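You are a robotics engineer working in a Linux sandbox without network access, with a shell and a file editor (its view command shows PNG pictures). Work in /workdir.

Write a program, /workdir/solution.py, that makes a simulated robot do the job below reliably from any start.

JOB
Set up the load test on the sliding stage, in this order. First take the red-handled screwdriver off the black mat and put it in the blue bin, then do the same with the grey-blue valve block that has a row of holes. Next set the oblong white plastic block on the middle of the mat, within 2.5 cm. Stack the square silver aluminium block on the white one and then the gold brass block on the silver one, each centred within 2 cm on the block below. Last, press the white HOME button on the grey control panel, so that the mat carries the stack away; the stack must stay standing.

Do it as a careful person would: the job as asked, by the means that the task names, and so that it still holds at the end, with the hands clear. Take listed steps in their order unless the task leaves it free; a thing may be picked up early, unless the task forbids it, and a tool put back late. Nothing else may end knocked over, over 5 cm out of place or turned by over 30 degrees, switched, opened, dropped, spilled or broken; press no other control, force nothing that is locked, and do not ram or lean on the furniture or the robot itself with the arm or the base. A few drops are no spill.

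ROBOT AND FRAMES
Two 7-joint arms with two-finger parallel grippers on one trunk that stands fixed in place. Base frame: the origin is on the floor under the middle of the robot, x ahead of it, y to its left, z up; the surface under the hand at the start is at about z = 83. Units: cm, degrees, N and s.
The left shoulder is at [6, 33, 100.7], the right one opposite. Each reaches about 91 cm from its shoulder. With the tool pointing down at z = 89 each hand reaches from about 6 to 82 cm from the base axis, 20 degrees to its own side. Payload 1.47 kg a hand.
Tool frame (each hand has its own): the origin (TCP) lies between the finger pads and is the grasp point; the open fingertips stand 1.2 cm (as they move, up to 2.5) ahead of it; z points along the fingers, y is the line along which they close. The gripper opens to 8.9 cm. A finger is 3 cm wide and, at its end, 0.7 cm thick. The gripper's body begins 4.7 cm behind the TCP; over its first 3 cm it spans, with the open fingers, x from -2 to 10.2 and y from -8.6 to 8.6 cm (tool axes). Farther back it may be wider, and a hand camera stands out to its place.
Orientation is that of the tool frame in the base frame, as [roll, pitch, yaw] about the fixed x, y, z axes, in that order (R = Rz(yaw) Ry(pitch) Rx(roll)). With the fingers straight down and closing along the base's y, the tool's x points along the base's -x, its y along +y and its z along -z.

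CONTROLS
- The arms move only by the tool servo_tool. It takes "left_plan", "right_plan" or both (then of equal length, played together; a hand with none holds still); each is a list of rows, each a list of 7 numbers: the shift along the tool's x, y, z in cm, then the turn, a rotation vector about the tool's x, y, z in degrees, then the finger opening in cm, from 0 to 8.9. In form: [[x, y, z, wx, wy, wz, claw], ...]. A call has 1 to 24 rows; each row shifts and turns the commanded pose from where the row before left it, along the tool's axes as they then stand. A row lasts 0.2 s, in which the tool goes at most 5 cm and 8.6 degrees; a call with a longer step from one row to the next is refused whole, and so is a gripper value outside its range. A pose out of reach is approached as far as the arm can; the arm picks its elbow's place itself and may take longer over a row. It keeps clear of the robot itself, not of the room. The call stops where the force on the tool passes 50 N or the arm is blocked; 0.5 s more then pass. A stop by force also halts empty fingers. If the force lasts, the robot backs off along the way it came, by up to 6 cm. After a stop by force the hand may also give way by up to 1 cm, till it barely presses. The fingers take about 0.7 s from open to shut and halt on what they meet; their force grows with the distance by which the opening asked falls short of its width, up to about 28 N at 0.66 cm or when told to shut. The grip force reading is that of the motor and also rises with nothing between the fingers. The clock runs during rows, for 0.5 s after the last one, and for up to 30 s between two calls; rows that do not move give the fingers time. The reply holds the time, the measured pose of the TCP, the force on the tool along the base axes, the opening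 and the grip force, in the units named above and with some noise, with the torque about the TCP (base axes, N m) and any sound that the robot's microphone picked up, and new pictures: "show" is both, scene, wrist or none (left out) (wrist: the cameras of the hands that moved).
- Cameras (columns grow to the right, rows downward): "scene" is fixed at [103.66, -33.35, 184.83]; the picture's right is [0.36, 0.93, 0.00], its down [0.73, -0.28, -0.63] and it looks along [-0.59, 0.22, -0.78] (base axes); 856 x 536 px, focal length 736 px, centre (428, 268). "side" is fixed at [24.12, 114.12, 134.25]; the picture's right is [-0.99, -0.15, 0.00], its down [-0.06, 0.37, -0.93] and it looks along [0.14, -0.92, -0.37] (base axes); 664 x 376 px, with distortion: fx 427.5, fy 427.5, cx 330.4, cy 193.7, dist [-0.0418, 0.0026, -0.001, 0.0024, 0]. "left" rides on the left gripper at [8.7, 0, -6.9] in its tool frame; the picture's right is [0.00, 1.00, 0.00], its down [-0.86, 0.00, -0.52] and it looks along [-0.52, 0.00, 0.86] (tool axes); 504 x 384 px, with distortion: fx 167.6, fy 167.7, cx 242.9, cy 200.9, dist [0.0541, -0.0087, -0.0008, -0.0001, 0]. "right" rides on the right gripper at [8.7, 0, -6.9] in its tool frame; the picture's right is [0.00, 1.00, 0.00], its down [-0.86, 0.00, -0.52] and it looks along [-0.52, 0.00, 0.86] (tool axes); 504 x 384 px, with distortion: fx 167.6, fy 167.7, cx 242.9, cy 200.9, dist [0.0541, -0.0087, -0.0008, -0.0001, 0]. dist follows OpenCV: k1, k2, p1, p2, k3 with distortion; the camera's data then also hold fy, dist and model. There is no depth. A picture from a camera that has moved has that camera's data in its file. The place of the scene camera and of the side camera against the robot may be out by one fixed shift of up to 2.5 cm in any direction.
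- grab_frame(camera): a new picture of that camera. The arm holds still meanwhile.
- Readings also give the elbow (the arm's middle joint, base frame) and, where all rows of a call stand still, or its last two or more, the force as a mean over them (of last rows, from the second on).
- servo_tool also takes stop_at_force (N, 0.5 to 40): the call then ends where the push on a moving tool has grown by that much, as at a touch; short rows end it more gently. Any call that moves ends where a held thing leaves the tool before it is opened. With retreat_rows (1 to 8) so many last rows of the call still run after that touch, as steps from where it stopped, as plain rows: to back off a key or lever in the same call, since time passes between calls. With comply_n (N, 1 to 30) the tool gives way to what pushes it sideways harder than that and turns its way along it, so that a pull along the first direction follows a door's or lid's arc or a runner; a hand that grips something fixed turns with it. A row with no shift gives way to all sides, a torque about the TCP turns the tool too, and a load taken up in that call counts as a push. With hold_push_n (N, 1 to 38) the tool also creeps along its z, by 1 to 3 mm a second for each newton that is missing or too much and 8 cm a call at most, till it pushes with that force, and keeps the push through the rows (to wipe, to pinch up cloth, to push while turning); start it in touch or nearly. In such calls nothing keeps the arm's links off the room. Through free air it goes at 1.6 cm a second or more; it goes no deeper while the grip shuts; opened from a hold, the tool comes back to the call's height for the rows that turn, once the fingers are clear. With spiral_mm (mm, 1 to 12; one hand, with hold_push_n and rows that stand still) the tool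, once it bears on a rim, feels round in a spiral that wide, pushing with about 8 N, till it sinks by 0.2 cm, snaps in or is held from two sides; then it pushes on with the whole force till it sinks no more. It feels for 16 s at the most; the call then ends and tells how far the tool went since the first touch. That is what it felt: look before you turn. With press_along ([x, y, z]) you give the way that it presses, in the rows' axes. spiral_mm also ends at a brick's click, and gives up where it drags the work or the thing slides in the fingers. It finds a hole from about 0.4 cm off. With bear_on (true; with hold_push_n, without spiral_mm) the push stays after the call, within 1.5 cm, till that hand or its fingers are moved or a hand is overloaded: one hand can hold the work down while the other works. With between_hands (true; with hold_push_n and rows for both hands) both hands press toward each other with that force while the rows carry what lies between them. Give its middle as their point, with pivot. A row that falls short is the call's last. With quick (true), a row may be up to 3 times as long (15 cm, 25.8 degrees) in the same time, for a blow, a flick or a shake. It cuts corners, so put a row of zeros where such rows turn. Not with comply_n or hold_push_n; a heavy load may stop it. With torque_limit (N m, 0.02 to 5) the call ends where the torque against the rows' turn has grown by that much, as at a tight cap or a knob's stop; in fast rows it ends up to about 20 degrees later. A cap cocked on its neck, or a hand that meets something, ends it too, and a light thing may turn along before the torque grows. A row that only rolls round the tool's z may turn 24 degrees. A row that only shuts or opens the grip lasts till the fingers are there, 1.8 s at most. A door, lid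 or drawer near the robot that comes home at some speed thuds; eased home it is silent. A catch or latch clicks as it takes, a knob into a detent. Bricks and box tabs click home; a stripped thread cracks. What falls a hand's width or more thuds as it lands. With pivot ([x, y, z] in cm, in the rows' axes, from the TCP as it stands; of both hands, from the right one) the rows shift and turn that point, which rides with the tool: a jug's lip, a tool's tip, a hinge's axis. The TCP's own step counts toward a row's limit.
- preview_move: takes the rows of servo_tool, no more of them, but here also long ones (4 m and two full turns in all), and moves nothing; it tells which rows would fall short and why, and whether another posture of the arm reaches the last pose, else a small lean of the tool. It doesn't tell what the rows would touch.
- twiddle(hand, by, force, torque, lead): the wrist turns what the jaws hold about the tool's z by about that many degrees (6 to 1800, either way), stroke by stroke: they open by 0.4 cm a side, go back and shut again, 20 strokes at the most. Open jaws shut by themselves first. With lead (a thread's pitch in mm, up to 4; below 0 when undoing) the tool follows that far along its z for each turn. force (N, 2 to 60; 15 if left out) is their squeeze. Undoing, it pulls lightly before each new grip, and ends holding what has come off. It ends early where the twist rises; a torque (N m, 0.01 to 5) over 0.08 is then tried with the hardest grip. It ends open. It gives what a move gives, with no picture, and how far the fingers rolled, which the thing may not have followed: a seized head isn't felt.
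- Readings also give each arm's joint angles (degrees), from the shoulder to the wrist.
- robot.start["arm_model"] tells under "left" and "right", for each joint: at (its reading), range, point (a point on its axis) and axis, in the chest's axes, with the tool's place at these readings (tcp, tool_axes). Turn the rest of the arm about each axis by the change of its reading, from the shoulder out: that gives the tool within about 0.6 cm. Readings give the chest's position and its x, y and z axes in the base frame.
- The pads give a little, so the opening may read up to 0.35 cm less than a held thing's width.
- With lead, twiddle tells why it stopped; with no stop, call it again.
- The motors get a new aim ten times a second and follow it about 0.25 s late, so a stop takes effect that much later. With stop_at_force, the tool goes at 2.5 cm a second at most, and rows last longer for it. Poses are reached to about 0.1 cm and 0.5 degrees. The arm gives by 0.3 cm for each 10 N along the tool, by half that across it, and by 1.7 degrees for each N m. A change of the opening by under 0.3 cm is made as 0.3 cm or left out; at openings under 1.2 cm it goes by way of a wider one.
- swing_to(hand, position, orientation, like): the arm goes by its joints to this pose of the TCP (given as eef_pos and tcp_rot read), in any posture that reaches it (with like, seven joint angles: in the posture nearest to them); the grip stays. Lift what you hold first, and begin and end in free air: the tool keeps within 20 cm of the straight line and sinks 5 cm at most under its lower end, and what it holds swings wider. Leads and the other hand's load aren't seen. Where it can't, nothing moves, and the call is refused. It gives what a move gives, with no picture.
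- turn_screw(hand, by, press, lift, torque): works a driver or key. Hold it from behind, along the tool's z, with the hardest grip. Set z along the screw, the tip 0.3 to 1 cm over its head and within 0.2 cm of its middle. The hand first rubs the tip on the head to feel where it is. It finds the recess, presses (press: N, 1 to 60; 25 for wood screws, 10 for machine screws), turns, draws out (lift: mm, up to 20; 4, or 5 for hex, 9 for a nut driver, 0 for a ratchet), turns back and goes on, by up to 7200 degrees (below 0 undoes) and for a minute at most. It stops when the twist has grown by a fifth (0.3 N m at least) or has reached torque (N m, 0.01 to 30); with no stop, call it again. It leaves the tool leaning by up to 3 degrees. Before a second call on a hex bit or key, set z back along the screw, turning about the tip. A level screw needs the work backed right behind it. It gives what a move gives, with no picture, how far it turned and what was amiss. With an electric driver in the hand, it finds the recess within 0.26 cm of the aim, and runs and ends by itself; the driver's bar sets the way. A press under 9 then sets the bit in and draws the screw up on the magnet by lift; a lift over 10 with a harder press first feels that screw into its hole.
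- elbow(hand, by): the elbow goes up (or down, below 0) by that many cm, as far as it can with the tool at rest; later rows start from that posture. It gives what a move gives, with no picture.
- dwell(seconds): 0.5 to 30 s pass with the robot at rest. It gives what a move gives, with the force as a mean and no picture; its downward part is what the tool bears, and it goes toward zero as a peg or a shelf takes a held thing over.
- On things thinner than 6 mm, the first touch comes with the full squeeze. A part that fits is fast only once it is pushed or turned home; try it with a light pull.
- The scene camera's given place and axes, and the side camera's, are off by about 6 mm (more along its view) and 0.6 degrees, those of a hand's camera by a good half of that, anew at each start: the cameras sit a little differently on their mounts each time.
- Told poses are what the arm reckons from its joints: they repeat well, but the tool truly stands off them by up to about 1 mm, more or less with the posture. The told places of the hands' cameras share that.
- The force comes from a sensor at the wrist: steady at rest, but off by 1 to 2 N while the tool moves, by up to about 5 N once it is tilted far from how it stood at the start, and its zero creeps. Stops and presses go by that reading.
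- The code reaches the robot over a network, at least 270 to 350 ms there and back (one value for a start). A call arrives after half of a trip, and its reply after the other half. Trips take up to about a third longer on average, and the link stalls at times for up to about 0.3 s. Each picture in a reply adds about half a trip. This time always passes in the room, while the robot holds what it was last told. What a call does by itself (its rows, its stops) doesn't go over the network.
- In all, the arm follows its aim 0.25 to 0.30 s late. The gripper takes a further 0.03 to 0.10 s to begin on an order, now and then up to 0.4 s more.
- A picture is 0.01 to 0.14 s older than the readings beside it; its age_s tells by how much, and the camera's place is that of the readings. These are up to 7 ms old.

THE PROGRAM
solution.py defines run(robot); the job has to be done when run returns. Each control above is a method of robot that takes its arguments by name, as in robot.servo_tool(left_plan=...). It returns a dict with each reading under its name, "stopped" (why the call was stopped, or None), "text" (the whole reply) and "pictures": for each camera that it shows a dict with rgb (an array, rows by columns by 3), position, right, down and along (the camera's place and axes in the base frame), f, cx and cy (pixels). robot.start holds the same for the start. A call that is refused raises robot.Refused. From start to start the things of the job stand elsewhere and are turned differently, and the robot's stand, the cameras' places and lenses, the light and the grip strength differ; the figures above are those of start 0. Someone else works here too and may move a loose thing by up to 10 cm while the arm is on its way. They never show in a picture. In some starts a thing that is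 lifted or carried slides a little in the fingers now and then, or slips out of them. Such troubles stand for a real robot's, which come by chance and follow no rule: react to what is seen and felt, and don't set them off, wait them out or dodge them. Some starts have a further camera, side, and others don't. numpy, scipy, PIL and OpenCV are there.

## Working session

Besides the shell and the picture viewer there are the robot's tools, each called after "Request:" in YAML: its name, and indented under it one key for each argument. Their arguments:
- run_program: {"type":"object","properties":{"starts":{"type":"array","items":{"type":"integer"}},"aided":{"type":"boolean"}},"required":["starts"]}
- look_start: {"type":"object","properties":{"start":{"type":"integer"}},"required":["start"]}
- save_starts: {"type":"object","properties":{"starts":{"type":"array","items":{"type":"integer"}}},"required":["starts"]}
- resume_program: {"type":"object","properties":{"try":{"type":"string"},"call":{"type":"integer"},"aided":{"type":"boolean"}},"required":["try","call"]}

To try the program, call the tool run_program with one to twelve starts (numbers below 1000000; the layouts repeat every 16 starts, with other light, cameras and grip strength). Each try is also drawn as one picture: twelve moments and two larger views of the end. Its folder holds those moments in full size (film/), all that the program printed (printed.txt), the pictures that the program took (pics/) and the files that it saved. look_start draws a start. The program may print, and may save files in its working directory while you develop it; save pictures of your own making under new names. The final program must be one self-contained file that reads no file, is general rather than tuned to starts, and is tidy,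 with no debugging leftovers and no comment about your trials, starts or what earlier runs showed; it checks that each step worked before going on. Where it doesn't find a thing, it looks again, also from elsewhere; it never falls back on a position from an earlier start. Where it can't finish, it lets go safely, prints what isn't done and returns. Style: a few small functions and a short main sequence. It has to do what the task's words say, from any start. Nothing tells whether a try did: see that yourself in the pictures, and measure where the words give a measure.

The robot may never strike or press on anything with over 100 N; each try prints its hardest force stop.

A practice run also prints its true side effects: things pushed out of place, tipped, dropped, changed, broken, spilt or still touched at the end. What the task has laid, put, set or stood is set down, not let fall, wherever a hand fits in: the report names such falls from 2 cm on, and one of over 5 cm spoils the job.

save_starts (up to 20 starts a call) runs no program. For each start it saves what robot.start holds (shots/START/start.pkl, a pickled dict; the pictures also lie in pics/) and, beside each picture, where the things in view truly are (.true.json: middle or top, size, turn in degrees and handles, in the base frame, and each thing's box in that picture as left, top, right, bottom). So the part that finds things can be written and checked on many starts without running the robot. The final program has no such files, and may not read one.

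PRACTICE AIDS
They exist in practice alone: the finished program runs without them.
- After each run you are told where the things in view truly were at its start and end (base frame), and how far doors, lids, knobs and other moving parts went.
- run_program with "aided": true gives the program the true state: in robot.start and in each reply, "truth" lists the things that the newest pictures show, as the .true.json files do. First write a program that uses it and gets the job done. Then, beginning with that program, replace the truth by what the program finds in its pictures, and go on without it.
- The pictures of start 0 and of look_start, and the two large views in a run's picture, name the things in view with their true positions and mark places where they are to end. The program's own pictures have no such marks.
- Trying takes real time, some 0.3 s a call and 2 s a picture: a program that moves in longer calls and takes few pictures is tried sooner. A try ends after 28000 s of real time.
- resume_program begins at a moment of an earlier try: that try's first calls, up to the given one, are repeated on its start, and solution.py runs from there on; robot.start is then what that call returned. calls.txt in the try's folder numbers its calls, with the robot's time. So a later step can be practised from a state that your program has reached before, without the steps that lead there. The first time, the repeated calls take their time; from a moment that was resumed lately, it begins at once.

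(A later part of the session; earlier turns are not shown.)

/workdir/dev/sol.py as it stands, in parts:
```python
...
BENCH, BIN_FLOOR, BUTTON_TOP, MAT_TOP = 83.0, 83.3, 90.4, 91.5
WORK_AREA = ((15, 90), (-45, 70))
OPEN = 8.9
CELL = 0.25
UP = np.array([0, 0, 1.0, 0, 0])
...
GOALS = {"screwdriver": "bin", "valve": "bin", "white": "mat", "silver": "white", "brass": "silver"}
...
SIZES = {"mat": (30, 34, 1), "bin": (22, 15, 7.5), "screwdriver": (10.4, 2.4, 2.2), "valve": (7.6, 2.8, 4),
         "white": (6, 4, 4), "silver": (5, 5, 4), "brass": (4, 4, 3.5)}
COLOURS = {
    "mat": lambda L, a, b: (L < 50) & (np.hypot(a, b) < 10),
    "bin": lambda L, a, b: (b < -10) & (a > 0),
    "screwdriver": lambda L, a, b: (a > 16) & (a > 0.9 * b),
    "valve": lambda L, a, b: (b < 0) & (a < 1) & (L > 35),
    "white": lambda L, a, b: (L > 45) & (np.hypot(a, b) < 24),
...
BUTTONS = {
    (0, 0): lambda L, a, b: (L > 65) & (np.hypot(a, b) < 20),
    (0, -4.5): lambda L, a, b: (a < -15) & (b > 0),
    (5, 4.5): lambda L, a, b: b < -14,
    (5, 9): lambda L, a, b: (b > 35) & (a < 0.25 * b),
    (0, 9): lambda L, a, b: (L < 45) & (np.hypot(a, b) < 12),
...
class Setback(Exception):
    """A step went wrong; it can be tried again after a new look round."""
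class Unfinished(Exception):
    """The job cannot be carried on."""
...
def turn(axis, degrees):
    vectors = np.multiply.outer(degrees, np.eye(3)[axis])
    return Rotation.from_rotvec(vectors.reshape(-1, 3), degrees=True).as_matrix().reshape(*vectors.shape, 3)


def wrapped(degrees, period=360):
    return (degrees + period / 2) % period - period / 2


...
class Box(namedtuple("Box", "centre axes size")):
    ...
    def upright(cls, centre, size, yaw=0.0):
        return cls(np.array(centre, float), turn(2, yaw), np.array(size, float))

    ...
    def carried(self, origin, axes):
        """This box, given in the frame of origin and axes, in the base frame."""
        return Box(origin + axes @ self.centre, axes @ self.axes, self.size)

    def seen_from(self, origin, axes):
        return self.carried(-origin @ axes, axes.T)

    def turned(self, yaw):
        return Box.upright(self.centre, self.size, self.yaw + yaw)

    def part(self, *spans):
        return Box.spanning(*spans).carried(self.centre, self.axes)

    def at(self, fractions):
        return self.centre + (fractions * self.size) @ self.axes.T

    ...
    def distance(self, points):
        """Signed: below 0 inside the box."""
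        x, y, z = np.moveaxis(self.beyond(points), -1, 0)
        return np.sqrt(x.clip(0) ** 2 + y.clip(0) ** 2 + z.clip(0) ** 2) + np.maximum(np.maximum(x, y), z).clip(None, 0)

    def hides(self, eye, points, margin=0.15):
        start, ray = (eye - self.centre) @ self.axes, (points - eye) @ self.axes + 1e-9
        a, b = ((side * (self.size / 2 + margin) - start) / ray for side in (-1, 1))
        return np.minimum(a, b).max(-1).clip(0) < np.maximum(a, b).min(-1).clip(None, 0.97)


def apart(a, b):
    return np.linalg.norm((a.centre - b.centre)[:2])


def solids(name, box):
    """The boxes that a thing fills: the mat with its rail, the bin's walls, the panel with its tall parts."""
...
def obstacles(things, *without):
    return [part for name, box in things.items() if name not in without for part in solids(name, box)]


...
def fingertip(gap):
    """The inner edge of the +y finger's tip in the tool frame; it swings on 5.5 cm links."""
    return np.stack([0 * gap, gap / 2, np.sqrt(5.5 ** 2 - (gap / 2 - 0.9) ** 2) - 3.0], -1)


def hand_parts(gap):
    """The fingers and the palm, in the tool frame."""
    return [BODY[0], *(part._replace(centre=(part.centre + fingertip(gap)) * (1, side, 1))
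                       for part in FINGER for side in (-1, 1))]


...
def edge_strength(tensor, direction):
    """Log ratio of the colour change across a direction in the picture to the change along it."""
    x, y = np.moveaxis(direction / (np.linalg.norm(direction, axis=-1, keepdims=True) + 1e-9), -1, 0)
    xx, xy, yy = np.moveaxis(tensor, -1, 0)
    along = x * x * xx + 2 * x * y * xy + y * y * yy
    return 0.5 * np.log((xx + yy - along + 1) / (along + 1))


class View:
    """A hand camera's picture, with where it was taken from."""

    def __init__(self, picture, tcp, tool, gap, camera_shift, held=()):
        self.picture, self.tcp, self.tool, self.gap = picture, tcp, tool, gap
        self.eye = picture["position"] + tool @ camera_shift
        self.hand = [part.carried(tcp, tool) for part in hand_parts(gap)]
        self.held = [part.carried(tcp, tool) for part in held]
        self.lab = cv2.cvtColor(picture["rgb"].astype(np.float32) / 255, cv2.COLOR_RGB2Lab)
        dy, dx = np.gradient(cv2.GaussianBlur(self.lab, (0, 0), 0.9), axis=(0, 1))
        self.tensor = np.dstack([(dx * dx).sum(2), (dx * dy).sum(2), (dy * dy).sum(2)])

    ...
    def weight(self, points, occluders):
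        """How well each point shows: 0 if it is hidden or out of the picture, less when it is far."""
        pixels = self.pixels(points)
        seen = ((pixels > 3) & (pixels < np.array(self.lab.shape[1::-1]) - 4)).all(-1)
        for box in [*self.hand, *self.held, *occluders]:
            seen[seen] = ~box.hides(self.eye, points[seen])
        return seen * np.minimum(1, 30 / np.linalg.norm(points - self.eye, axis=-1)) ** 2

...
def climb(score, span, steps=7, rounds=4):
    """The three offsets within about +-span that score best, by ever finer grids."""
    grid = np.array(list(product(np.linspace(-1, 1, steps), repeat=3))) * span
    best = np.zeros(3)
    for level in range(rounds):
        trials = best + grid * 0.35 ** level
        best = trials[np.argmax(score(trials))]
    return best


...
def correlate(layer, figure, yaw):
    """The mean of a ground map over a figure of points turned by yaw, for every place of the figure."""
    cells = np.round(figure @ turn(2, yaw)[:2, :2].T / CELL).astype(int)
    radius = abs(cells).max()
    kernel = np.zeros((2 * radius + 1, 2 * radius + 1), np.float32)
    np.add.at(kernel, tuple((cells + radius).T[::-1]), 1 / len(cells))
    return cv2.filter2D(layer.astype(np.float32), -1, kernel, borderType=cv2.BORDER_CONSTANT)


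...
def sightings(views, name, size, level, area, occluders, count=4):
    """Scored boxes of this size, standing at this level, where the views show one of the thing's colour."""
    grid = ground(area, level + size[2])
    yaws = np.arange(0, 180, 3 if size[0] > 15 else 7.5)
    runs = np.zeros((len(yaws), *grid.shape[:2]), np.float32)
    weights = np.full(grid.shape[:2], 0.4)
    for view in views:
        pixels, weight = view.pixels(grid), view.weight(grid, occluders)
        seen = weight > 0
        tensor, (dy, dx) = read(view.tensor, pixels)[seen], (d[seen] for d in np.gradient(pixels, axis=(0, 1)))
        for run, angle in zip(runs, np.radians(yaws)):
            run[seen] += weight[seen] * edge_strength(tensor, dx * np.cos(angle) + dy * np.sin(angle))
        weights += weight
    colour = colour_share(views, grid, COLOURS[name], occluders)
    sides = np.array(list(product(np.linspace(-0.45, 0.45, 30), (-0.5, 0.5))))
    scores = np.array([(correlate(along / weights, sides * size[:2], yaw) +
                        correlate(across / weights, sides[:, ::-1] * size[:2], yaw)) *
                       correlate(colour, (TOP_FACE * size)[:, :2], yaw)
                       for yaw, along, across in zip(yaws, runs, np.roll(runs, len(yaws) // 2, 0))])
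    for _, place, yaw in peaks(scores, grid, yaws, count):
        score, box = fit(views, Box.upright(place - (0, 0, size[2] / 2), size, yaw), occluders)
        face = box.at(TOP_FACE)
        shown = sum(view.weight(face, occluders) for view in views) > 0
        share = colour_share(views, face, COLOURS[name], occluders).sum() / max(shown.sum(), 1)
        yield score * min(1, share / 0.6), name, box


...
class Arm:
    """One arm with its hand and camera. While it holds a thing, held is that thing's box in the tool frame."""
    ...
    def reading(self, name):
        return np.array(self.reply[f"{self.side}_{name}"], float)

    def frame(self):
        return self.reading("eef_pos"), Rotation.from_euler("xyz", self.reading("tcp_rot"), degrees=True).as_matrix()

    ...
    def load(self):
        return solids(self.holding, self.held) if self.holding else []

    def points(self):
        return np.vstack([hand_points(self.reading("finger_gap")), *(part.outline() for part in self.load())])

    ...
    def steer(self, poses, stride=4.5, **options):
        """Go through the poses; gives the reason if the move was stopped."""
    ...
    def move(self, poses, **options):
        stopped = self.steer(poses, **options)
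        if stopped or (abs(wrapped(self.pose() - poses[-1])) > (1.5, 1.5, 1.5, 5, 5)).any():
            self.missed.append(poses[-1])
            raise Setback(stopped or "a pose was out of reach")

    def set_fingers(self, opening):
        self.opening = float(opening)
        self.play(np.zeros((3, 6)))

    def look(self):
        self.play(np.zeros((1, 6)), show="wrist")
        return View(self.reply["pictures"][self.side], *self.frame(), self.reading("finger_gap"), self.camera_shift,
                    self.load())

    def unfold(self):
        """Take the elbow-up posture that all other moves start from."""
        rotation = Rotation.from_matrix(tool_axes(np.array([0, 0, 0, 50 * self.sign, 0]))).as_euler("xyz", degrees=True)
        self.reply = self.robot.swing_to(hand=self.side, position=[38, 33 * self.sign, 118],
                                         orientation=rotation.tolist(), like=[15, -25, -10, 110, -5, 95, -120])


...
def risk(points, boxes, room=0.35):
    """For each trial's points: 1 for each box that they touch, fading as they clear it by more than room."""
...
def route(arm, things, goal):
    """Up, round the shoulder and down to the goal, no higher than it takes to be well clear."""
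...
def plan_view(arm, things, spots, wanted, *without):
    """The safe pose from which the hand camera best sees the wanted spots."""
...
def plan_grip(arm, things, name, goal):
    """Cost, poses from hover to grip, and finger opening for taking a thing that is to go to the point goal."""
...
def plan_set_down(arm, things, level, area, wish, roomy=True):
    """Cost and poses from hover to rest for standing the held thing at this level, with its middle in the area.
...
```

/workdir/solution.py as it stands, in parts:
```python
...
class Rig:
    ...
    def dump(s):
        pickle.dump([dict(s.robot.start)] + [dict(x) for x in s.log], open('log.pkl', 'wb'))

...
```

```bash
cd /workdir/dev; cat > p2_vision.py <<'E'
# ---------------------------------------------------------------- vision

FACE_PAIRS = np.array([[np.roll([0, a, 0], k), np.roll([0, 0, b], k)] for k in range(3) for a in (-1, 1) for b in (-1, 1)])
EDGES = FACE_PAIRS.sum(1)[:, None] / 2 + np.cross(*FACE_PAIRS.swapaxes(0, 1))[:, None] * np.linspace(-0.42, 0.42, 10)[:, None]
TOP_FACE = np.array(list(product(np.linspace(-0.35, 0.35, 6), np.linspace(-0.3, 0.3, 4), [0.5])))


def read(image, pixels):
    rows = pixels.reshape(-1, pixels.shape[-2], 2).astype(np.float32)
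    return cv2.remap(image, rows, None, cv2.INTER_LINEAR).reshape(pixels.shape[:-1] + image.shape[2:])


def edge_strength(tensor, direction):
    """Log ratio of the colour change across a direction in the picture to the change along it."""
    x, y = np.moveaxis(direction / (np.linalg.norm(direction, axis=-1, keepdims=True) + 1e-9), -1, 0)
    xx, xy, yy = np.moveaxis(tensor, -1, 0)
    along = x * x * xx + 2 * x * y * xy + y * y * yy
    return 0.5 * np.log((xx + yy - along + 1) / (along + 1))


class View:
    """A hand camera's picture, with where it was taken from."""

    def __init__(self, picture, tcp, tool, gap, camera_shift, load=()):
        self.picture, self.tcp, self.tool, self.gap = picture, tcp, tool, gap
        self.eye = picture["position"] + tool @ camera_shift
        self.hand = [part.carried(tcp, tool) for part in hand_parts(gap)]
        self.load = [part.carried(tcp, tool) for part in load]
        self.lab = cv2.cvtColor(picture["rgb"].astype(np.float32) / 255, cv2.COLOR_RGB2Lab)
        dy, dx = np.gradient(cv2.GaussianBlur(self.lab, (0, 0), 0.9), axis=(0, 1))
        self.tensor = np.dstack([(dx * dx).sum(2), (dx * dy).sum(2), (dy * dy).sum(2)])

    def pixels(self, points):
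        p = self.picture
        x, y, depth = ((points - self.eye) @ p[axis] for axis in ("right", "down", "along"))
        x, y = (np.clip(v / np.maximum(depth, 1e-3), -1.9, 1.9) for v in (x, y))
        k1, k2, p1, p2, k3 = p["dist"]
        r = x * x + y * y
        gain = 1 + r * (k1 + r * (k2 + r * k3))
        return np.stack([p["cx"] + p["f"] * (x * gain + 2 * p1 * x * y + p2 * (r + 2 * x * x)),
                         p["cy"] + p["fy"] * (y * gain + 2 * p2 * x * y + p1 * (r + 2 * y * y))], -1)

    def weight(self, points, occluders):
        """How well each point shows: 0 if it is hidden or out of the picture, less when it is far."""
        pixels = self.pixels(points)
        seen = ((pixels > 3) & (pixels < np.array(self.lab.shape[1::-1]) - 4)).all(-1)
        for box in [*self.hand, *self.load, *occluders]:
            seen[seen] = ~box.hides(self.eye, points[seen])
        return seen * np.minimum(1, 30 / np.linalg.norm(points - self.eye, axis=-1)) ** 2

    def edges(self, lines):
        pixels = self.pixels(lines)
        return edge_strength(read(self.tensor, pixels), np.gradient(pixels, axis=-2))

    def coloured(self, points, colour):
        return colour(*np.moveaxis(read(self.lab, self.pixels(points)), -1, 0))


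def climb(score, span, steps=7, rounds=4):
    """The three offsets within about +-span that score best, by ever finer grids."""
    grid = np.array(list(product(np.linspace(-1, 1, steps), repeat=3))) * span
    best = np.zeros(3)
    for level in range(rounds):
        trials = best + grid * 0.35 ** level
        best = trials[np.argmax(score(trials))]
    return best


def camera_shift(views):
    """How far a hand camera sits off the place assumed for it, from where the open fingers show."""
    y = views[0].gap / 2 + 0.15
    outline = np.array([(-1.5, y, -2), (-1.5, y, 1.2), (1.5, y, 1.2), (1.5, y + 0.6, 1.2), (1.5, y + 0.6, -0.2)])
    lines = np.linspace(outline[:-1], outline[1:], 8, axis=1)[:, 1:-1]
    lines = np.concatenate([lines, lines * (1, -1, 1)])
    return climb(lambda shifts: sum(view.edges(view.tcp + (lines - shifts[:, None, None]) @ view.tool.T).mean((1, 2))
                                    for view in views), 1.2, steps=13)


def edge_weights(view, box, occluders):
    """The share of the box's outline that each of its edge points stands for, as far as it shows."""
    facing = (FACE_PAIRS @ ((view.eye - box.centre) @ box.axes) > abs(FACE_PAIRS) @ box.size / 2).any(1)
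    lengths = np.linalg.norm((EDGES[:, 0] - EDGES[:, -1]) * box.size, axis=1)
    return view.weight(box.at(EDGES), occluders) * (facing * lengths / lengths.sum())[:, None] / EDGES.shape[1]


def fit(views, box, occluders, axis=2, span=(0.7, 0.7, 5), steps=7):
    """Slide the box and turn it about one of its axes to match the views; gives its edges' strength and the box."""
    def moved(offsets):
        return box.centre + offsets[:, :2] @ np.delete(box.axes, axis, 1).T, box.axes @ turn(axis, offsets[:, 2])

    def strength(offsets):
        centres, axes = moved(offsets)
        lines = centres[:, None, None] + (EDGES * box.size) @ axes.swapaxes(1, 2)[:, None]
        return sum(((view.edges(lines[:, weight.any(1)]) * weight[weight.any(1)]).sum((1, 2))
                    for view, weight in zip(views, weights) if weight.any()), np.zeros(len(offsets)))

    weights = [edge_weights(view, box, occluders) for view in views]
    best = climb(strength, span, steps)[None]
    (centre,), (axes,) = moved(best)
    return strength(best)[0] / (np.sum(weights) + 0.2), Box(centre, axes, box.size)


def colour_share(views, points, name_or_test, occluders):
    weights = [view.weight(points, occluders) for view in views]
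    hits = [weight * view.coloured(points, name_or_test) for view, weight in zip(views, weights)]
    return np.sum(hits, axis=0) / (np.sum(weights, axis=0) + 0.01)


def around(box, reach):
    return [(middle - reach, middle + reach) for middle in box.centre[:2]]


def ground(area, height, cell=CELL):
    (x0, x1), (y0, y1) = area
    return np.stack(np.meshgrid(np.arange(x0, x1, cell), np.arange(y0, y1, cell), [height]), -1)[:, :, 0]


def correlate(layer, figure, yaw):
    """The mean of a ground map over a figure of points turned by yaw, for every place of the figure."""
    cells = np.round(figure @ turn(2, yaw)[:2, :2].T / CELL).astype(int)
    radius = abs(cells).max()
    kernel = np.zeros((2 * radius + 1, 2 * radius + 1), np.float32)
    np.add.at(kernel, tuple((cells + radius).T[::-1]), 1 / len(cells))
    return cv2.filter2D(layer.astype(np.float32), -1, kernel, borderType=cv2.BORDER_CONSTANT)


def peaks(scores, grid, yaws, count):
    best = scores.max(0)
    for _ in range(count):
        cell = np.unravel_index(best.argmax(), best.shape)
        yield best[cell], grid[cell], yaws[scores[:, cell[0], cell[1]].argmax()]
        best[np.linalg.norm(grid - grid[cell], axis=-1) < 3] = -np.inf


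def sightings(views, name, size, level, area, occluders, count=4):
    """Scored boxes of this size, standing at this level, where the views show one of the thing's colour."""
    grid = ground(area, level + size[2])
    yaws = np.arange(0, 180, 3 if size[0] > 15 else 7.5)
    runs = np.zeros((len(yaws), *grid.shape[:2]), np.float32)
    weights = np.full(grid.shape[:2], 0.4)
    for view in views:
        pixels, weight = view.pixels(grid), view.weight(grid, occluders)
        seen = weight > 0
        tensor, (dy, dx) = read(view.tensor, pixels)[seen], (d[seen] for d in np.gradient(pixels, axis=(0, 1)))
        for run, angle in zip(runs, np.radians(yaws)):
            run[seen] += weight[seen] * edge_strength(tensor, dx * np.cos(angle) + dy * np.sin(angle))
        weights += weight
    colour = colour_share(views, grid, COLOURS[name], occluders)
    sides = np.array(list(product(np.linspace(-0.45, 0.45, 30), (-0.5, 0.5))))
    scores = np.array([(correlate(along / weights, sides * size[:2], yaw) +
                        correlate(across / weights, sides[:, ::-1] * size[:2], yaw)) *
                       correlate(colour, (TOP_FACE * size)[:, :2], yaw)
                       for yaw, along, across in zip(yaws, runs, np.roll(runs, len(yaws) // 2, 0))])
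    if name == "mat":
        scores[abs(wrapped(yaws, 180)) > 30] = 0
    for _, place, yaw in peaks(scores, grid, wrapped(yaws, 180), count):
        score, box = fit(views, Box.upright(place - (0, 0, size[2] / 2), size, yaw), occluders)
        face = box.at(TOP_FACE)
        shown = sum(view.weight(face, occluders) for view in views) > 0
        share = colour_share(views, face, COLOURS[name], occluders).sum() / max(shown.sum(), 1)
        yield score * min(1, share / 0.6), box


def find_panel(views, area):
    """How many of its caps match, and a box on the HOME button's top that is turned as the panel is."""
    grid, yaws = ground(area, BUTTON_TOP - 0.3), np.arange(-40, 41, 2)
    cap = np.array([p for p in product(np.arange(-1, 1.1, CELL), repeat=2) if np.hypot(*p) < 1.05])
    layers = {place: colour_share(views, grid, colour, []) for place, colour in BUTTONS.items()}
    scores = np.array([sum(correlate(layer, cap + place, yaw) for place, layer in layers.items()) for yaw in yaws])
    score, place, yaw = next(peaks(scores, grid, yaws, 1))
    return score, Box.upright([*place[:2], BUTTON_TOP], (2, 2, 0), yaw)


E
cat > p5_find.py <<'E'
# ---------------------------------------------------------------- finding things

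LOOKOUTS = {"right": [(38, -20, 114, -30, 0), (32, -42, 112, -90, 0), (30, -48, 116, -80, 0)],
            "left": [(40, 35, 114, 40, 0), (36, 5, 110, 20, 0), (42, -12, 110, 45, 0), (42, 5, 112, 160, -20),
                     (40, 30, 114, 110, 0)]}


class Cell:
    """The robot's arms, the boxes of the things that stand about, and the views of the last look round."""

    def __init__(self, robot):
        self.left, self.right = self.arms = Arm(robot, "left"), Arm(robot, "right")
        self.things, self.views, self.fallen = {}, [], set()

    def missing(self):
        return [name for name in SIZES if name not in [*self.things, self.left.holding, self.right.holding]]


def candidates(cell, views, name):
    """Scored boxes for a thing: near its last place if that is known, otherwise on anything it may stand on."""
    things, others = cell.things, obstacles(cell.things, name)
    sizes = [SIZES[name]]
    if name in cell.fallen and name != "screwdriver":
        sizes = {size for size in permutations(SIZES[name]) if size[0] >= size[1]}
    if name in things:
        yield fit(views, things[name], others)
        places = [(things[name].foot, around(things[name], 11 + things[name].size[0] / 2))]
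    else:
        places = [(MAT_TOP - 1 if name == "mat" else BENCH, WORK_AREA)]
        places += [(things[below].top, around(things[below], 6 + things[below].size[0] / 2))
                   for below in ("mat", "white", "silver") if below in things and name in GOALS]
    for (level, area), size in product(places, sizes):
        yield from sightings(views, name, size, level, area, others)


def identify(cell, views, names):
    """Update the boxes of these things, the best matches first; those that aren't seen where they should show are lost."""
    things = cell.things
    names = [name for name in names if name not in things or
             np.sum([edge_weights(view, things[name], obstacles(things, name)) for view in views]) > 0.25]
    found = [(score, name, box) for name in names for score, box in candidates(cell, views, name)]
    for name in names:
        things.pop(name, None)
    for score, name, box in sorted(found, key=lambda sighting: -sighting[0]):
        taken = any(things[other].distance(box.centre) < 0.5 for other in GOALS if other in things) and name in GOALS
        if score > 0.55 and name not in things and not taken:
            if name == "screwdriver":
                box = max(box, box.turned(180), key=lambda end: fit(views, solids(name, end)[1], obstacles(things))[0])
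            things[name] = box


def look_over(cell, arm, spots, wanted, *without):
    arm.move(route(arm, cell.things, plan_view(arm, cell.things, spots, wanted, *without)))
    return arm.look()


def track(cell, views, name):
    """Update a thing's box from these views; gives how far it has moved."""
    before = cell.things[name]
    identify(cell, views, [name])
    if name not in cell.things:
        raise Setback(f"the {name} is not where it was")
    return apart(before, cell.things[name])


def inspect(cell, arm, name):
    """Look closely at a thing and update its box."""
    spots = cell.things[name].at(TOP_FACE * (1.4, 1.6, 1))
    track(cell, [look_over(cell, arm, spots, np.ones(len(spots)), name)], name)


def tour(cell, arm):
    """Views from the arm's lookouts; with open fingers they also tell where its camera sits."""
    views = []
    if not arm.holding:
        arm.opening = OPEN
    for pose in np.array(LOOKOUTS[arm.side], float):
        arm.move(route(arm, cell.things, pose))
        views.append(arm.look())
    if not arm.holding:
        shift = camera_shift(views)
        arm.camera_shift = arm.camera_shift + shift
        for view in views:
            view.eye = view.eye + view.tool @ shift
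    return views


def survey(cell):
    """Look round till all things are found; the later looks go where the earlier ones saw least."""
    things = cell.things
    views = cell.views = tour(cell, cell.right) + tour(cell, cell.left)
    if "panel" not in things:
        caps, things["panel"] = find_panel(views, ((10, 60), (-70, -10)))
        if caps < 3:
            raise Setback(f"the {things.pop('panel') and 'panel'} was not found")
    for name in ("mat", "bin"):
        identify(cell, views, [name])
    if "mat" not in things:
        raise Setback("the mat was not found")
    spots = ground(((22, things["mat"].centre[0] + 5), (-35, 60)), BENCH + 4, 3.5).reshape(-1, 3)
    for _ in range(4):
        for _ in range(2):
            seen = sum(view.weight(spots, obstacles(things)) for view in views)
            views.append(look_over(cell, cell.left, spots, np.exp(-4 * seen) * (solids("mat", things["mat"])[1].distance(spots) > 2)))
        identify(cell, views, [name for name in SIZES if name in things] + cell.missing())
        identify(cell, views, cell.missing())
        if not cell.missing():
            return
    raise Unfinished(f"could not find the {', '.join(cell.missing())}")


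E
cat > p6_job.py <<'E'
# ---------------------------------------------------------------- the job

def in_place(things, name):
    box, below = things[name], things[GOALS[name]]
    if GOALS[name] == "bin":
        return all(below.distance(part.centre) < 0 for part in solids(name, box))
    return abs(box.foot - below.top) < 0.5 and apart(box, below) < 1.2


def park(cell, arm):
    arm.move(route(arm, cell.things, np.array(LOOKOUTS[arm.side][-1], float)))


def take(cell, arm, name, goal):
    """Grip a thing and lift it."""
    for _ in range(3):
        _, (hover, grip), arm.opening = plan_grip(arm, cell.things, name, goal)
        arm.move(route(arm, cell.things, hover))
        if track(cell, [arm.look()], name) < 0.35:
            break
    box = cell.things[name]
    try:
        arm.move([grip], stride=0.5, stop_at_force=8)
        opening, held = arm.opening, box.turned(wrapped(grip[3] - box.yaw, 90)).seen_from(*arm.frame())
        arm.set_fingers(0)
        if abs(arm.reading("finger_gap") + 0.15 - abs(held.axes[1]) @ held.size) > 0.6:
            arm.set_fingers(opening)
            raise Setback(f"the fingers did not close on the {name}")
        arm.holding, arm.held = name, held._replace(centre=held.centre * (1, 0, 1))
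        del cell.things[name]
    finally:
        arm.move([hover], stride=1.5)


def check_grip(arm, view):
    """Find how the held thing sits between the fingers; gives how far it has slid."""
    before, load, view.load = arm.held, view.load, []
    score, box = fit([view], before.carried(view.tcp, view.tool), [], abs(before.axes[1]).argmax(), (1.2, 1.2, 12), 11)
    view.load = load
    if score > 0.5:
        arm.held = box.seen_from(view.tcp, view.tool)
    return np.linalg.norm(arm.held.outline() - before.outline(), axis=1).max()


def set_down(arm, things, level, way):
    """Lower the held thing along the way till it touches, let go and draw back."""
    try:
        arm.steer(way[1:4], stride=0.5, stop_at_force=6) or arm.steer([*way[4:], way[-1] - 2.2 * UP], 0.25, stop_at_force=4)
        box = arm.held.carried(*arm.frame())
        if not -1.2 < box.foot - level < 1.7:
            arm.missed.append(way[-1])
            raise Setback(f"the {arm.holding} did not come to rest where it should")
        things[arm.holding] = Box.upright([*box.centre[:2], level + box.size[2] / 2], box.size, box.yaw)
        arm.holding = None
        arm.set_fingers(min(OPEN, arm.reading("finger_gap") + 1.4))
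    finally:
        arm.move([pose for pose in way[::-1] if pose[2] > arm.pose()[2]] or way[:1], stride=1.5)


def deliver(cell, arm):
    """Put the held thing where it belongs."""
    things, name, target = cell.things, arm.holding, GOALS[arm.holding]
    inspect(cell, arm, target)
    for _ in range(3):
        below = things[target]
        if target == "bin":
            level = BIN_FLOOR
            _, way = plan_set_down(arm, things, level, around(below, 9),
                                   lambda points: 5 * below.distance(points).max(1).clip(0), roomy=False)
        else:
            level = below.top
            _, way = plan_set_down(arm, things, level, around(below, 0),
                                   lambda points: np.ptp(points @ things["mat"].axes, axis=1) @ (0.1, 0.04, 0))
        arm.move(route(arm, things, way[0]))
        view = arm.look()
        if max(check_grip(arm, view), track(cell, [view], target)) < 0.35:
            break
    set_down(arm, things, level, way)
    inspect(cell, arm, name)


def set_aside(cell, arm):
    """Stand the held thing on a clear spot of the bench that the left hand reaches with ease."""
    things, here = cell.things, arm.pose()

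    def wish(points):
        floor = points * (1, 1, 0) + (0, 0, BENCH)
        return (3 * (1 - colour_share(cell.views, floor, COLOURS["wood"], obstacles(things)).mean(1)) +
                risk(points, obstacles(things), 3) + np.linalg.norm(points.mean(1) - here[:3], axis=1) / 100)

    check_grip(arm, arm.look())
    _, way = plan_set_down(arm, things, BENCH, ((30, 50), (-15, 25)), wish)
    arm.move(route(arm, things, way[0]))
    set_down(arm, things, BENCH, way)


def fetch(cell, name):
    """Take a thing into the left hand, or first clear what lies on it or bring it within that hand's reach."""
    things, left, right = cell.things, cell.left, cell.right
    inspect(cell, left, name)
    on_top = [other for other in GOALS if things[other].foot > things[name].centre[2] and apart(things[other], things[name]) < 4]
    goal, relay = np.r_[things[GOALS[name]].centre[:2], things[GOALS[name]].top + 6], np.array([40, 0, 92])
    if on_top:
        take(cell, left, max(on_top, key=lambda other: things[other].top), relay)
        set_aside(cell, left)
    elif (cost := plan_grip(left, things, name, goal)[0]) > 1.5 and plan_grip(right, things, name, relay)[0] < cost - 1:
        park(cell, left)
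        take(cell, right, name, relay)
        set_aside(cell, right)
        park(cell, right)
    else:
        take(cell, left, name, goal)


def press_home(cell):
    """Press HOME with the right hand's shut fingers and see that the mat carries the stack away."""
    things, arm = cell.things, cell.right
    park(cell, cell.left)
    arm.opening = OPEN
    arm.move(route(arm, things, np.r_[things["panel"].centre + (0, 0, 9), things["panel"].yaw - 90, 0]))
    caps, home = find_panel([arm.look()], around(things["panel"], 12))
    if caps < 3:
        raise Setback("the HOME button was not seen")
    arm.set_fingers(0)
    over = np.r_[home.centre + (0, 0, fingertip(0.0)[2] + 1), home.yaw - 90, 0]
    arm.move([over], stride=1.5)
    arm.steer([over - 2.3 * UP], stride=0.2, stop_at_force=8)
    arm.move([over + 6 * UP], stride=1.5)
    park(cell, arm)
    arm.robot.dwell(seconds=15)


def work(cell):
    """Do the next step that is due; True when the job is done."""
    for arm in cell.arms:
        if arm.holding:
            due = next(name for name in GOALS if name not in cell.things or not in_place(cell.things, name))
            (deliver if arm is cell.left and arm.holding == due else set_aside)(cell, arm)
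            return False
    for name in GOALS:
        if not in_place(cell.things, name):
            fetch(cell, name)
            return False
    press_home(cell)
    return True


def run(robot):
    cell = Cell(robot)
    for arm in cell.arms:
        arm.unfold()
    for _ in range(8):
        try:
            survey(cell)
            for _ in range(30):
                if work(cell):
                    return
        except Setback as setback:
            print(f"Looking again: {setback}")
        except Unfinished as reason:
            print(f"Not done: {reason}")
            return
E
cat > dbg.py <<'E'


# ================================================================ dev logging
import pickle as _pk, time as _tm, traceback as _tb
np.set_printoptions(precision=2, suppress=True, linewidth=170)
_N = {'mat': 'black mat', 'bin': 'parts bin', 'screwdriver': 'screwdriver', 'valve': 'valve block', 'white': 'nylon test block', 'silver': 'aluminium test block', 'brass': 'brass test block'}
_T, _LOG, _VIEWS, _NOW = {}, open('log.txt', 'w'), [], [0]
def _log(*a): print(f'[{_NOW[0]:.0f}]', *a, file=_LOG, flush=True)
def _tc(n):
    t = _T.get(_N[n])
    if t is None: return None
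    if n == 'mat': return np.array(t['top']) - [0, 0, .5], 0
    c, y = np.array(t['centre'], float), t['yaw'] + (90 if n == 'bin' else 0)
    if n == 'screwdriver': c = c - 4.8 * turn(2, y)[:, 0]
    return c, y
def _err(n, b):
    t = _tc(n)
    if t is None: return b.centre
    return f"{b.centre - t[0]} {wrapped(b.yaw - t[1], 360 if n == 'screwdriver' else 90 if n in ('silver', 'brass') else 180):.0f}"
_play = Arm.play
def _p(self, rows, **o):
    try: return _play(self, rows, **o)
    finally:
        r = self.reply; _NOW[0] = r['time_s']
        for t in (r.get('truth') or []): _T[t['name']] = t
        if r['stopped']: _log('  stop:', r['stopped'][:150], self.pose(), 'F', self.reading('wrist_force'), 'gap', self.reading('finger_gap'))
Arm.play = _p
_look = Arm.look
def _l(self):
    v = _look(self); _VIEWS.append(dict(pic=v.picture, tcp=v.tcp, tool=v.tool, gap=v.gap, side=self.side, load=[tuple(b) for b in self.load()], shift=self.camera_shift, truth=dict(_T), t=_NOW[0]))
    _log(f'  view {len(_VIEWS) - 1}', self.side, self.pose().round(), self.reading('joint angles').round()); return v
Arm.look = _l
_cands = candidates
def candidates(cell, views, name):
    out = list(_cands(cell, views, name)); s = sorted(out, key=lambda x: -x[0])
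    far = [x for x in s if apart(x[1], s[0][1]) > 2.5][:1]
    _log(f'  see {name} n={len(views)}', ' | '.join(f'{q:.2f} {_err(name, b)}' + ('' if tuple(b.size) == SIZES[name] else f' {b.size}') for q, b in s[:1] + far)); return out
def _wrap(name, show):
    f = globals()[name]
    def g(*a, **k):
        t0 = _tm.process_time(); r = f(*a, **k); _log(name, show(r, *a), f'({_tm.process_time() - t0:.0f}s)'); return r
    globals()[name] = g
_wrap('plan_grip', lambda r, arm, th, n, goal: f'{arm.side} {n} {r[0]:.2f} {r[1][1][:3] - th[n].centre} {r[1][1][3:]} back {(r[1][0] - r[1][1])[:3]} open {r[2]:.1f}')
_wrap('plan_set_down', lambda r, arm, *a: f'{arm.holding} {r[0]:.2f} rest {r[1][-1]} low {r[1][3] - r[1][-1]}')
_wrap('check_grip', lambda r, arm, v: f'{r:.2f} held {arm.held.centre} err {_err(arm.holding, arm.held.carried(v.tcp, v.tool))}')
_wrap('take', lambda r, cell, arm, n, g: f"{n} gap {arm.reading('finger_gap')} F {arm.reading('finger_force')}")
_wrap('find_panel', lambda r, *a: f'{r[0]:.1f} {r[1].centre} {r[1].yaw:.0f}')
_wrap('camera_shift', lambda r, *a: r)
_wrap('survey', lambda r, *a: '')
_run = run
def run(robot):
    try: _run(robot)
    except Exception: _tb.print_exc(file=_LOG); print(_tb.format_exc()[-600:])
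    finally: _pk.dump(_VIEWS, open('views.pkl', 'wb')); _log('end', _tm.process_time())
E
cat > mk.sh <<'E'
#!/bin/bash
cd /workdir/dev; cat p[0-9]_*.py > sol.py
if [ "$1" = final ]; then cp sol.py ../solution.py; else cat sol.py dbg.py $1 > ../solution.py; fi
E
./mk.sh; python -c "import sol"; wc sol.py
```

```text
  864  5241 41462 sol.py
```

Request:
run_program:
  starts: [1]
  aided: true

```text
start 1: the program ran to its end; ended at 828 s after 269 calls; force stops 0; side effects: none; picture: runs/006_start1/film.png
truly, at the start (base frame, cm): screwdriver middle [71.5, 16.2, 92.6], turned -90.0 degrees; parts bin middle [37.4, 50.5, 86.7], turned 105.0 degrees; valve block middle [61.5, 18.2, 93.5], turned -90.0 degrees; nylon test block middle [49.9, 7.3, 85.0], turned 169.0 degrees; black mat top [69.5, 26.2, 91.5], turned -90.0 degrees; aluminium test block middle [29.3, 4.0, 85.0], turned -89.0 degrees; brass test block middle [33.1, 15.5, 84.7], turned -35.0 degrees; home button middle [32.0, -37.0, 89.6], slid to -0.0 (shut 0.0, open 0.4); teach button middle [37.0, -28.0, 89.6], slid to -0.0 (shut 0.0, open 0.4); 8 mm hex key middle [60.5, -6.0, 83.8], turned -88.0 degrees; 7 mm hex key middle [61.0, -6.9, 83.8], turned -88.0 degrees; hex key holder middle [63.4, -9.6, 84.2], turned -88.0 degrees; 4 mm hex key middle [63.9, -6.4, 84.8], turned -88.0 degrees; jog left button middle [32.0, -28.0, 89.6], slid to -0.0 (shut 0.0, open 0.4); 3.5 mm hex key middle [64.2, -7.2, 84.8], turned -88.0 degrees; 6 mm hex key middle [61.7, -8.1, 83.8], turned -88.0 degrees
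truly, at the end (base frame, cm): screwdriver middle [36.3, 49.8, 84.5], turned -18.0 degrees; parts bin middle [37.5, 50.5, 86.7], turned 106.0 degrees; valve block middle [41.4, 52.5, 85.4], turned 155.0 degrees; nylon test block middle [69.1, 26.3, 93.5], turned 89.0 degrees; black mat top [69.5, 26.2, 91.5], turned -90.0 degrees; aluminium test block middle [69.4, 26.5, 97.5], turned 90.0 degrees; brass test block middle [44.1, 13.6, 84.7], turned -38.0 degrees; home button middle [32.0, -37.0, 89.6], slid to -0.0 (shut 0.0, open 0.4); emergency stop middle [33.0, -48.0, 91.1], slid to 0.0 (shut 0.0, open 0.8); cycle button middle [32.0, -41.5, 89.6], slid to -0.0 (shut 0.0, open 0.4); speed selector middle [37.2, -42.2, 90.1], turned to 0.0 degrees (shut 0.0, open 60.0); stage power switch middle [42.2, -48.0, 90.1], turned to 60.0 degrees (shut 0.0, open 60.0); reset button middle [37.0, -37.0, 89.6], slid to -0.0 (shut 0.0, open 0.4); jog right button middle [32.0, -32.5, 89.6], slid to -0.0 (shut 0.0, open 0.4); recall button middle [37.0, -32.5, 89.6], slid to -0.0 (shut 0.0, open 0.4); 8 mm hex key middle [60.5, -6.0, 83.8], turned -88.0 degrees
truly, parts that move: home button slides from 0 (shut) to 4 (open) mm: -0 at the start, -0 to -0 on the way, -0 at the end; teach button slides from 0 (shut) to 4 (open) mm: -0 at the start, -0 to -0 on the way, -0 at the end; jog left button slides from 0 (shut) to 4 (open) mm: -0 at the start, -0 to -0 on the way, -0 at the end; recall button slides from 0 (shut) to 4 (open) mm: -0 at the start, -0 to -0 on the way, -0 at the end; reset button slides from 0 (shut) to 4 (open) mm: -0 at the start, -0 to -0 on the way, -0 at the end; jog right button slides from 0 (shut) to 4 (open) mm: -0 at the start, -0 to -0 on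 the way, -0 at the end; speed selector turns from 0 (shut) to 60 (open) degrees: 0 at the start, 0 to 0 on the way, 0 at the end; cycle button slides from 0 (shut) to 4 (open) mm: -0 at the start, -0 to -0 on the way, -0 at the end
Looking again: the screwdriver did not come to rest where it should
Looking again: stopped in row 13 (left hand): the held thing left the tool; the commanded pose is now the measured one
Looking again: the white slipped out of the fingers
Looking again: the silver slipped out of the fingers
Looking again: the silver slipped out of the fingers
Looking again: stopped in row 5 (left hand): the held thing left the tool; the commanded pose is now the measured one
Looking again: the silver slipped out of the fingers
Looking again: the brass slipped out of the fingers
```

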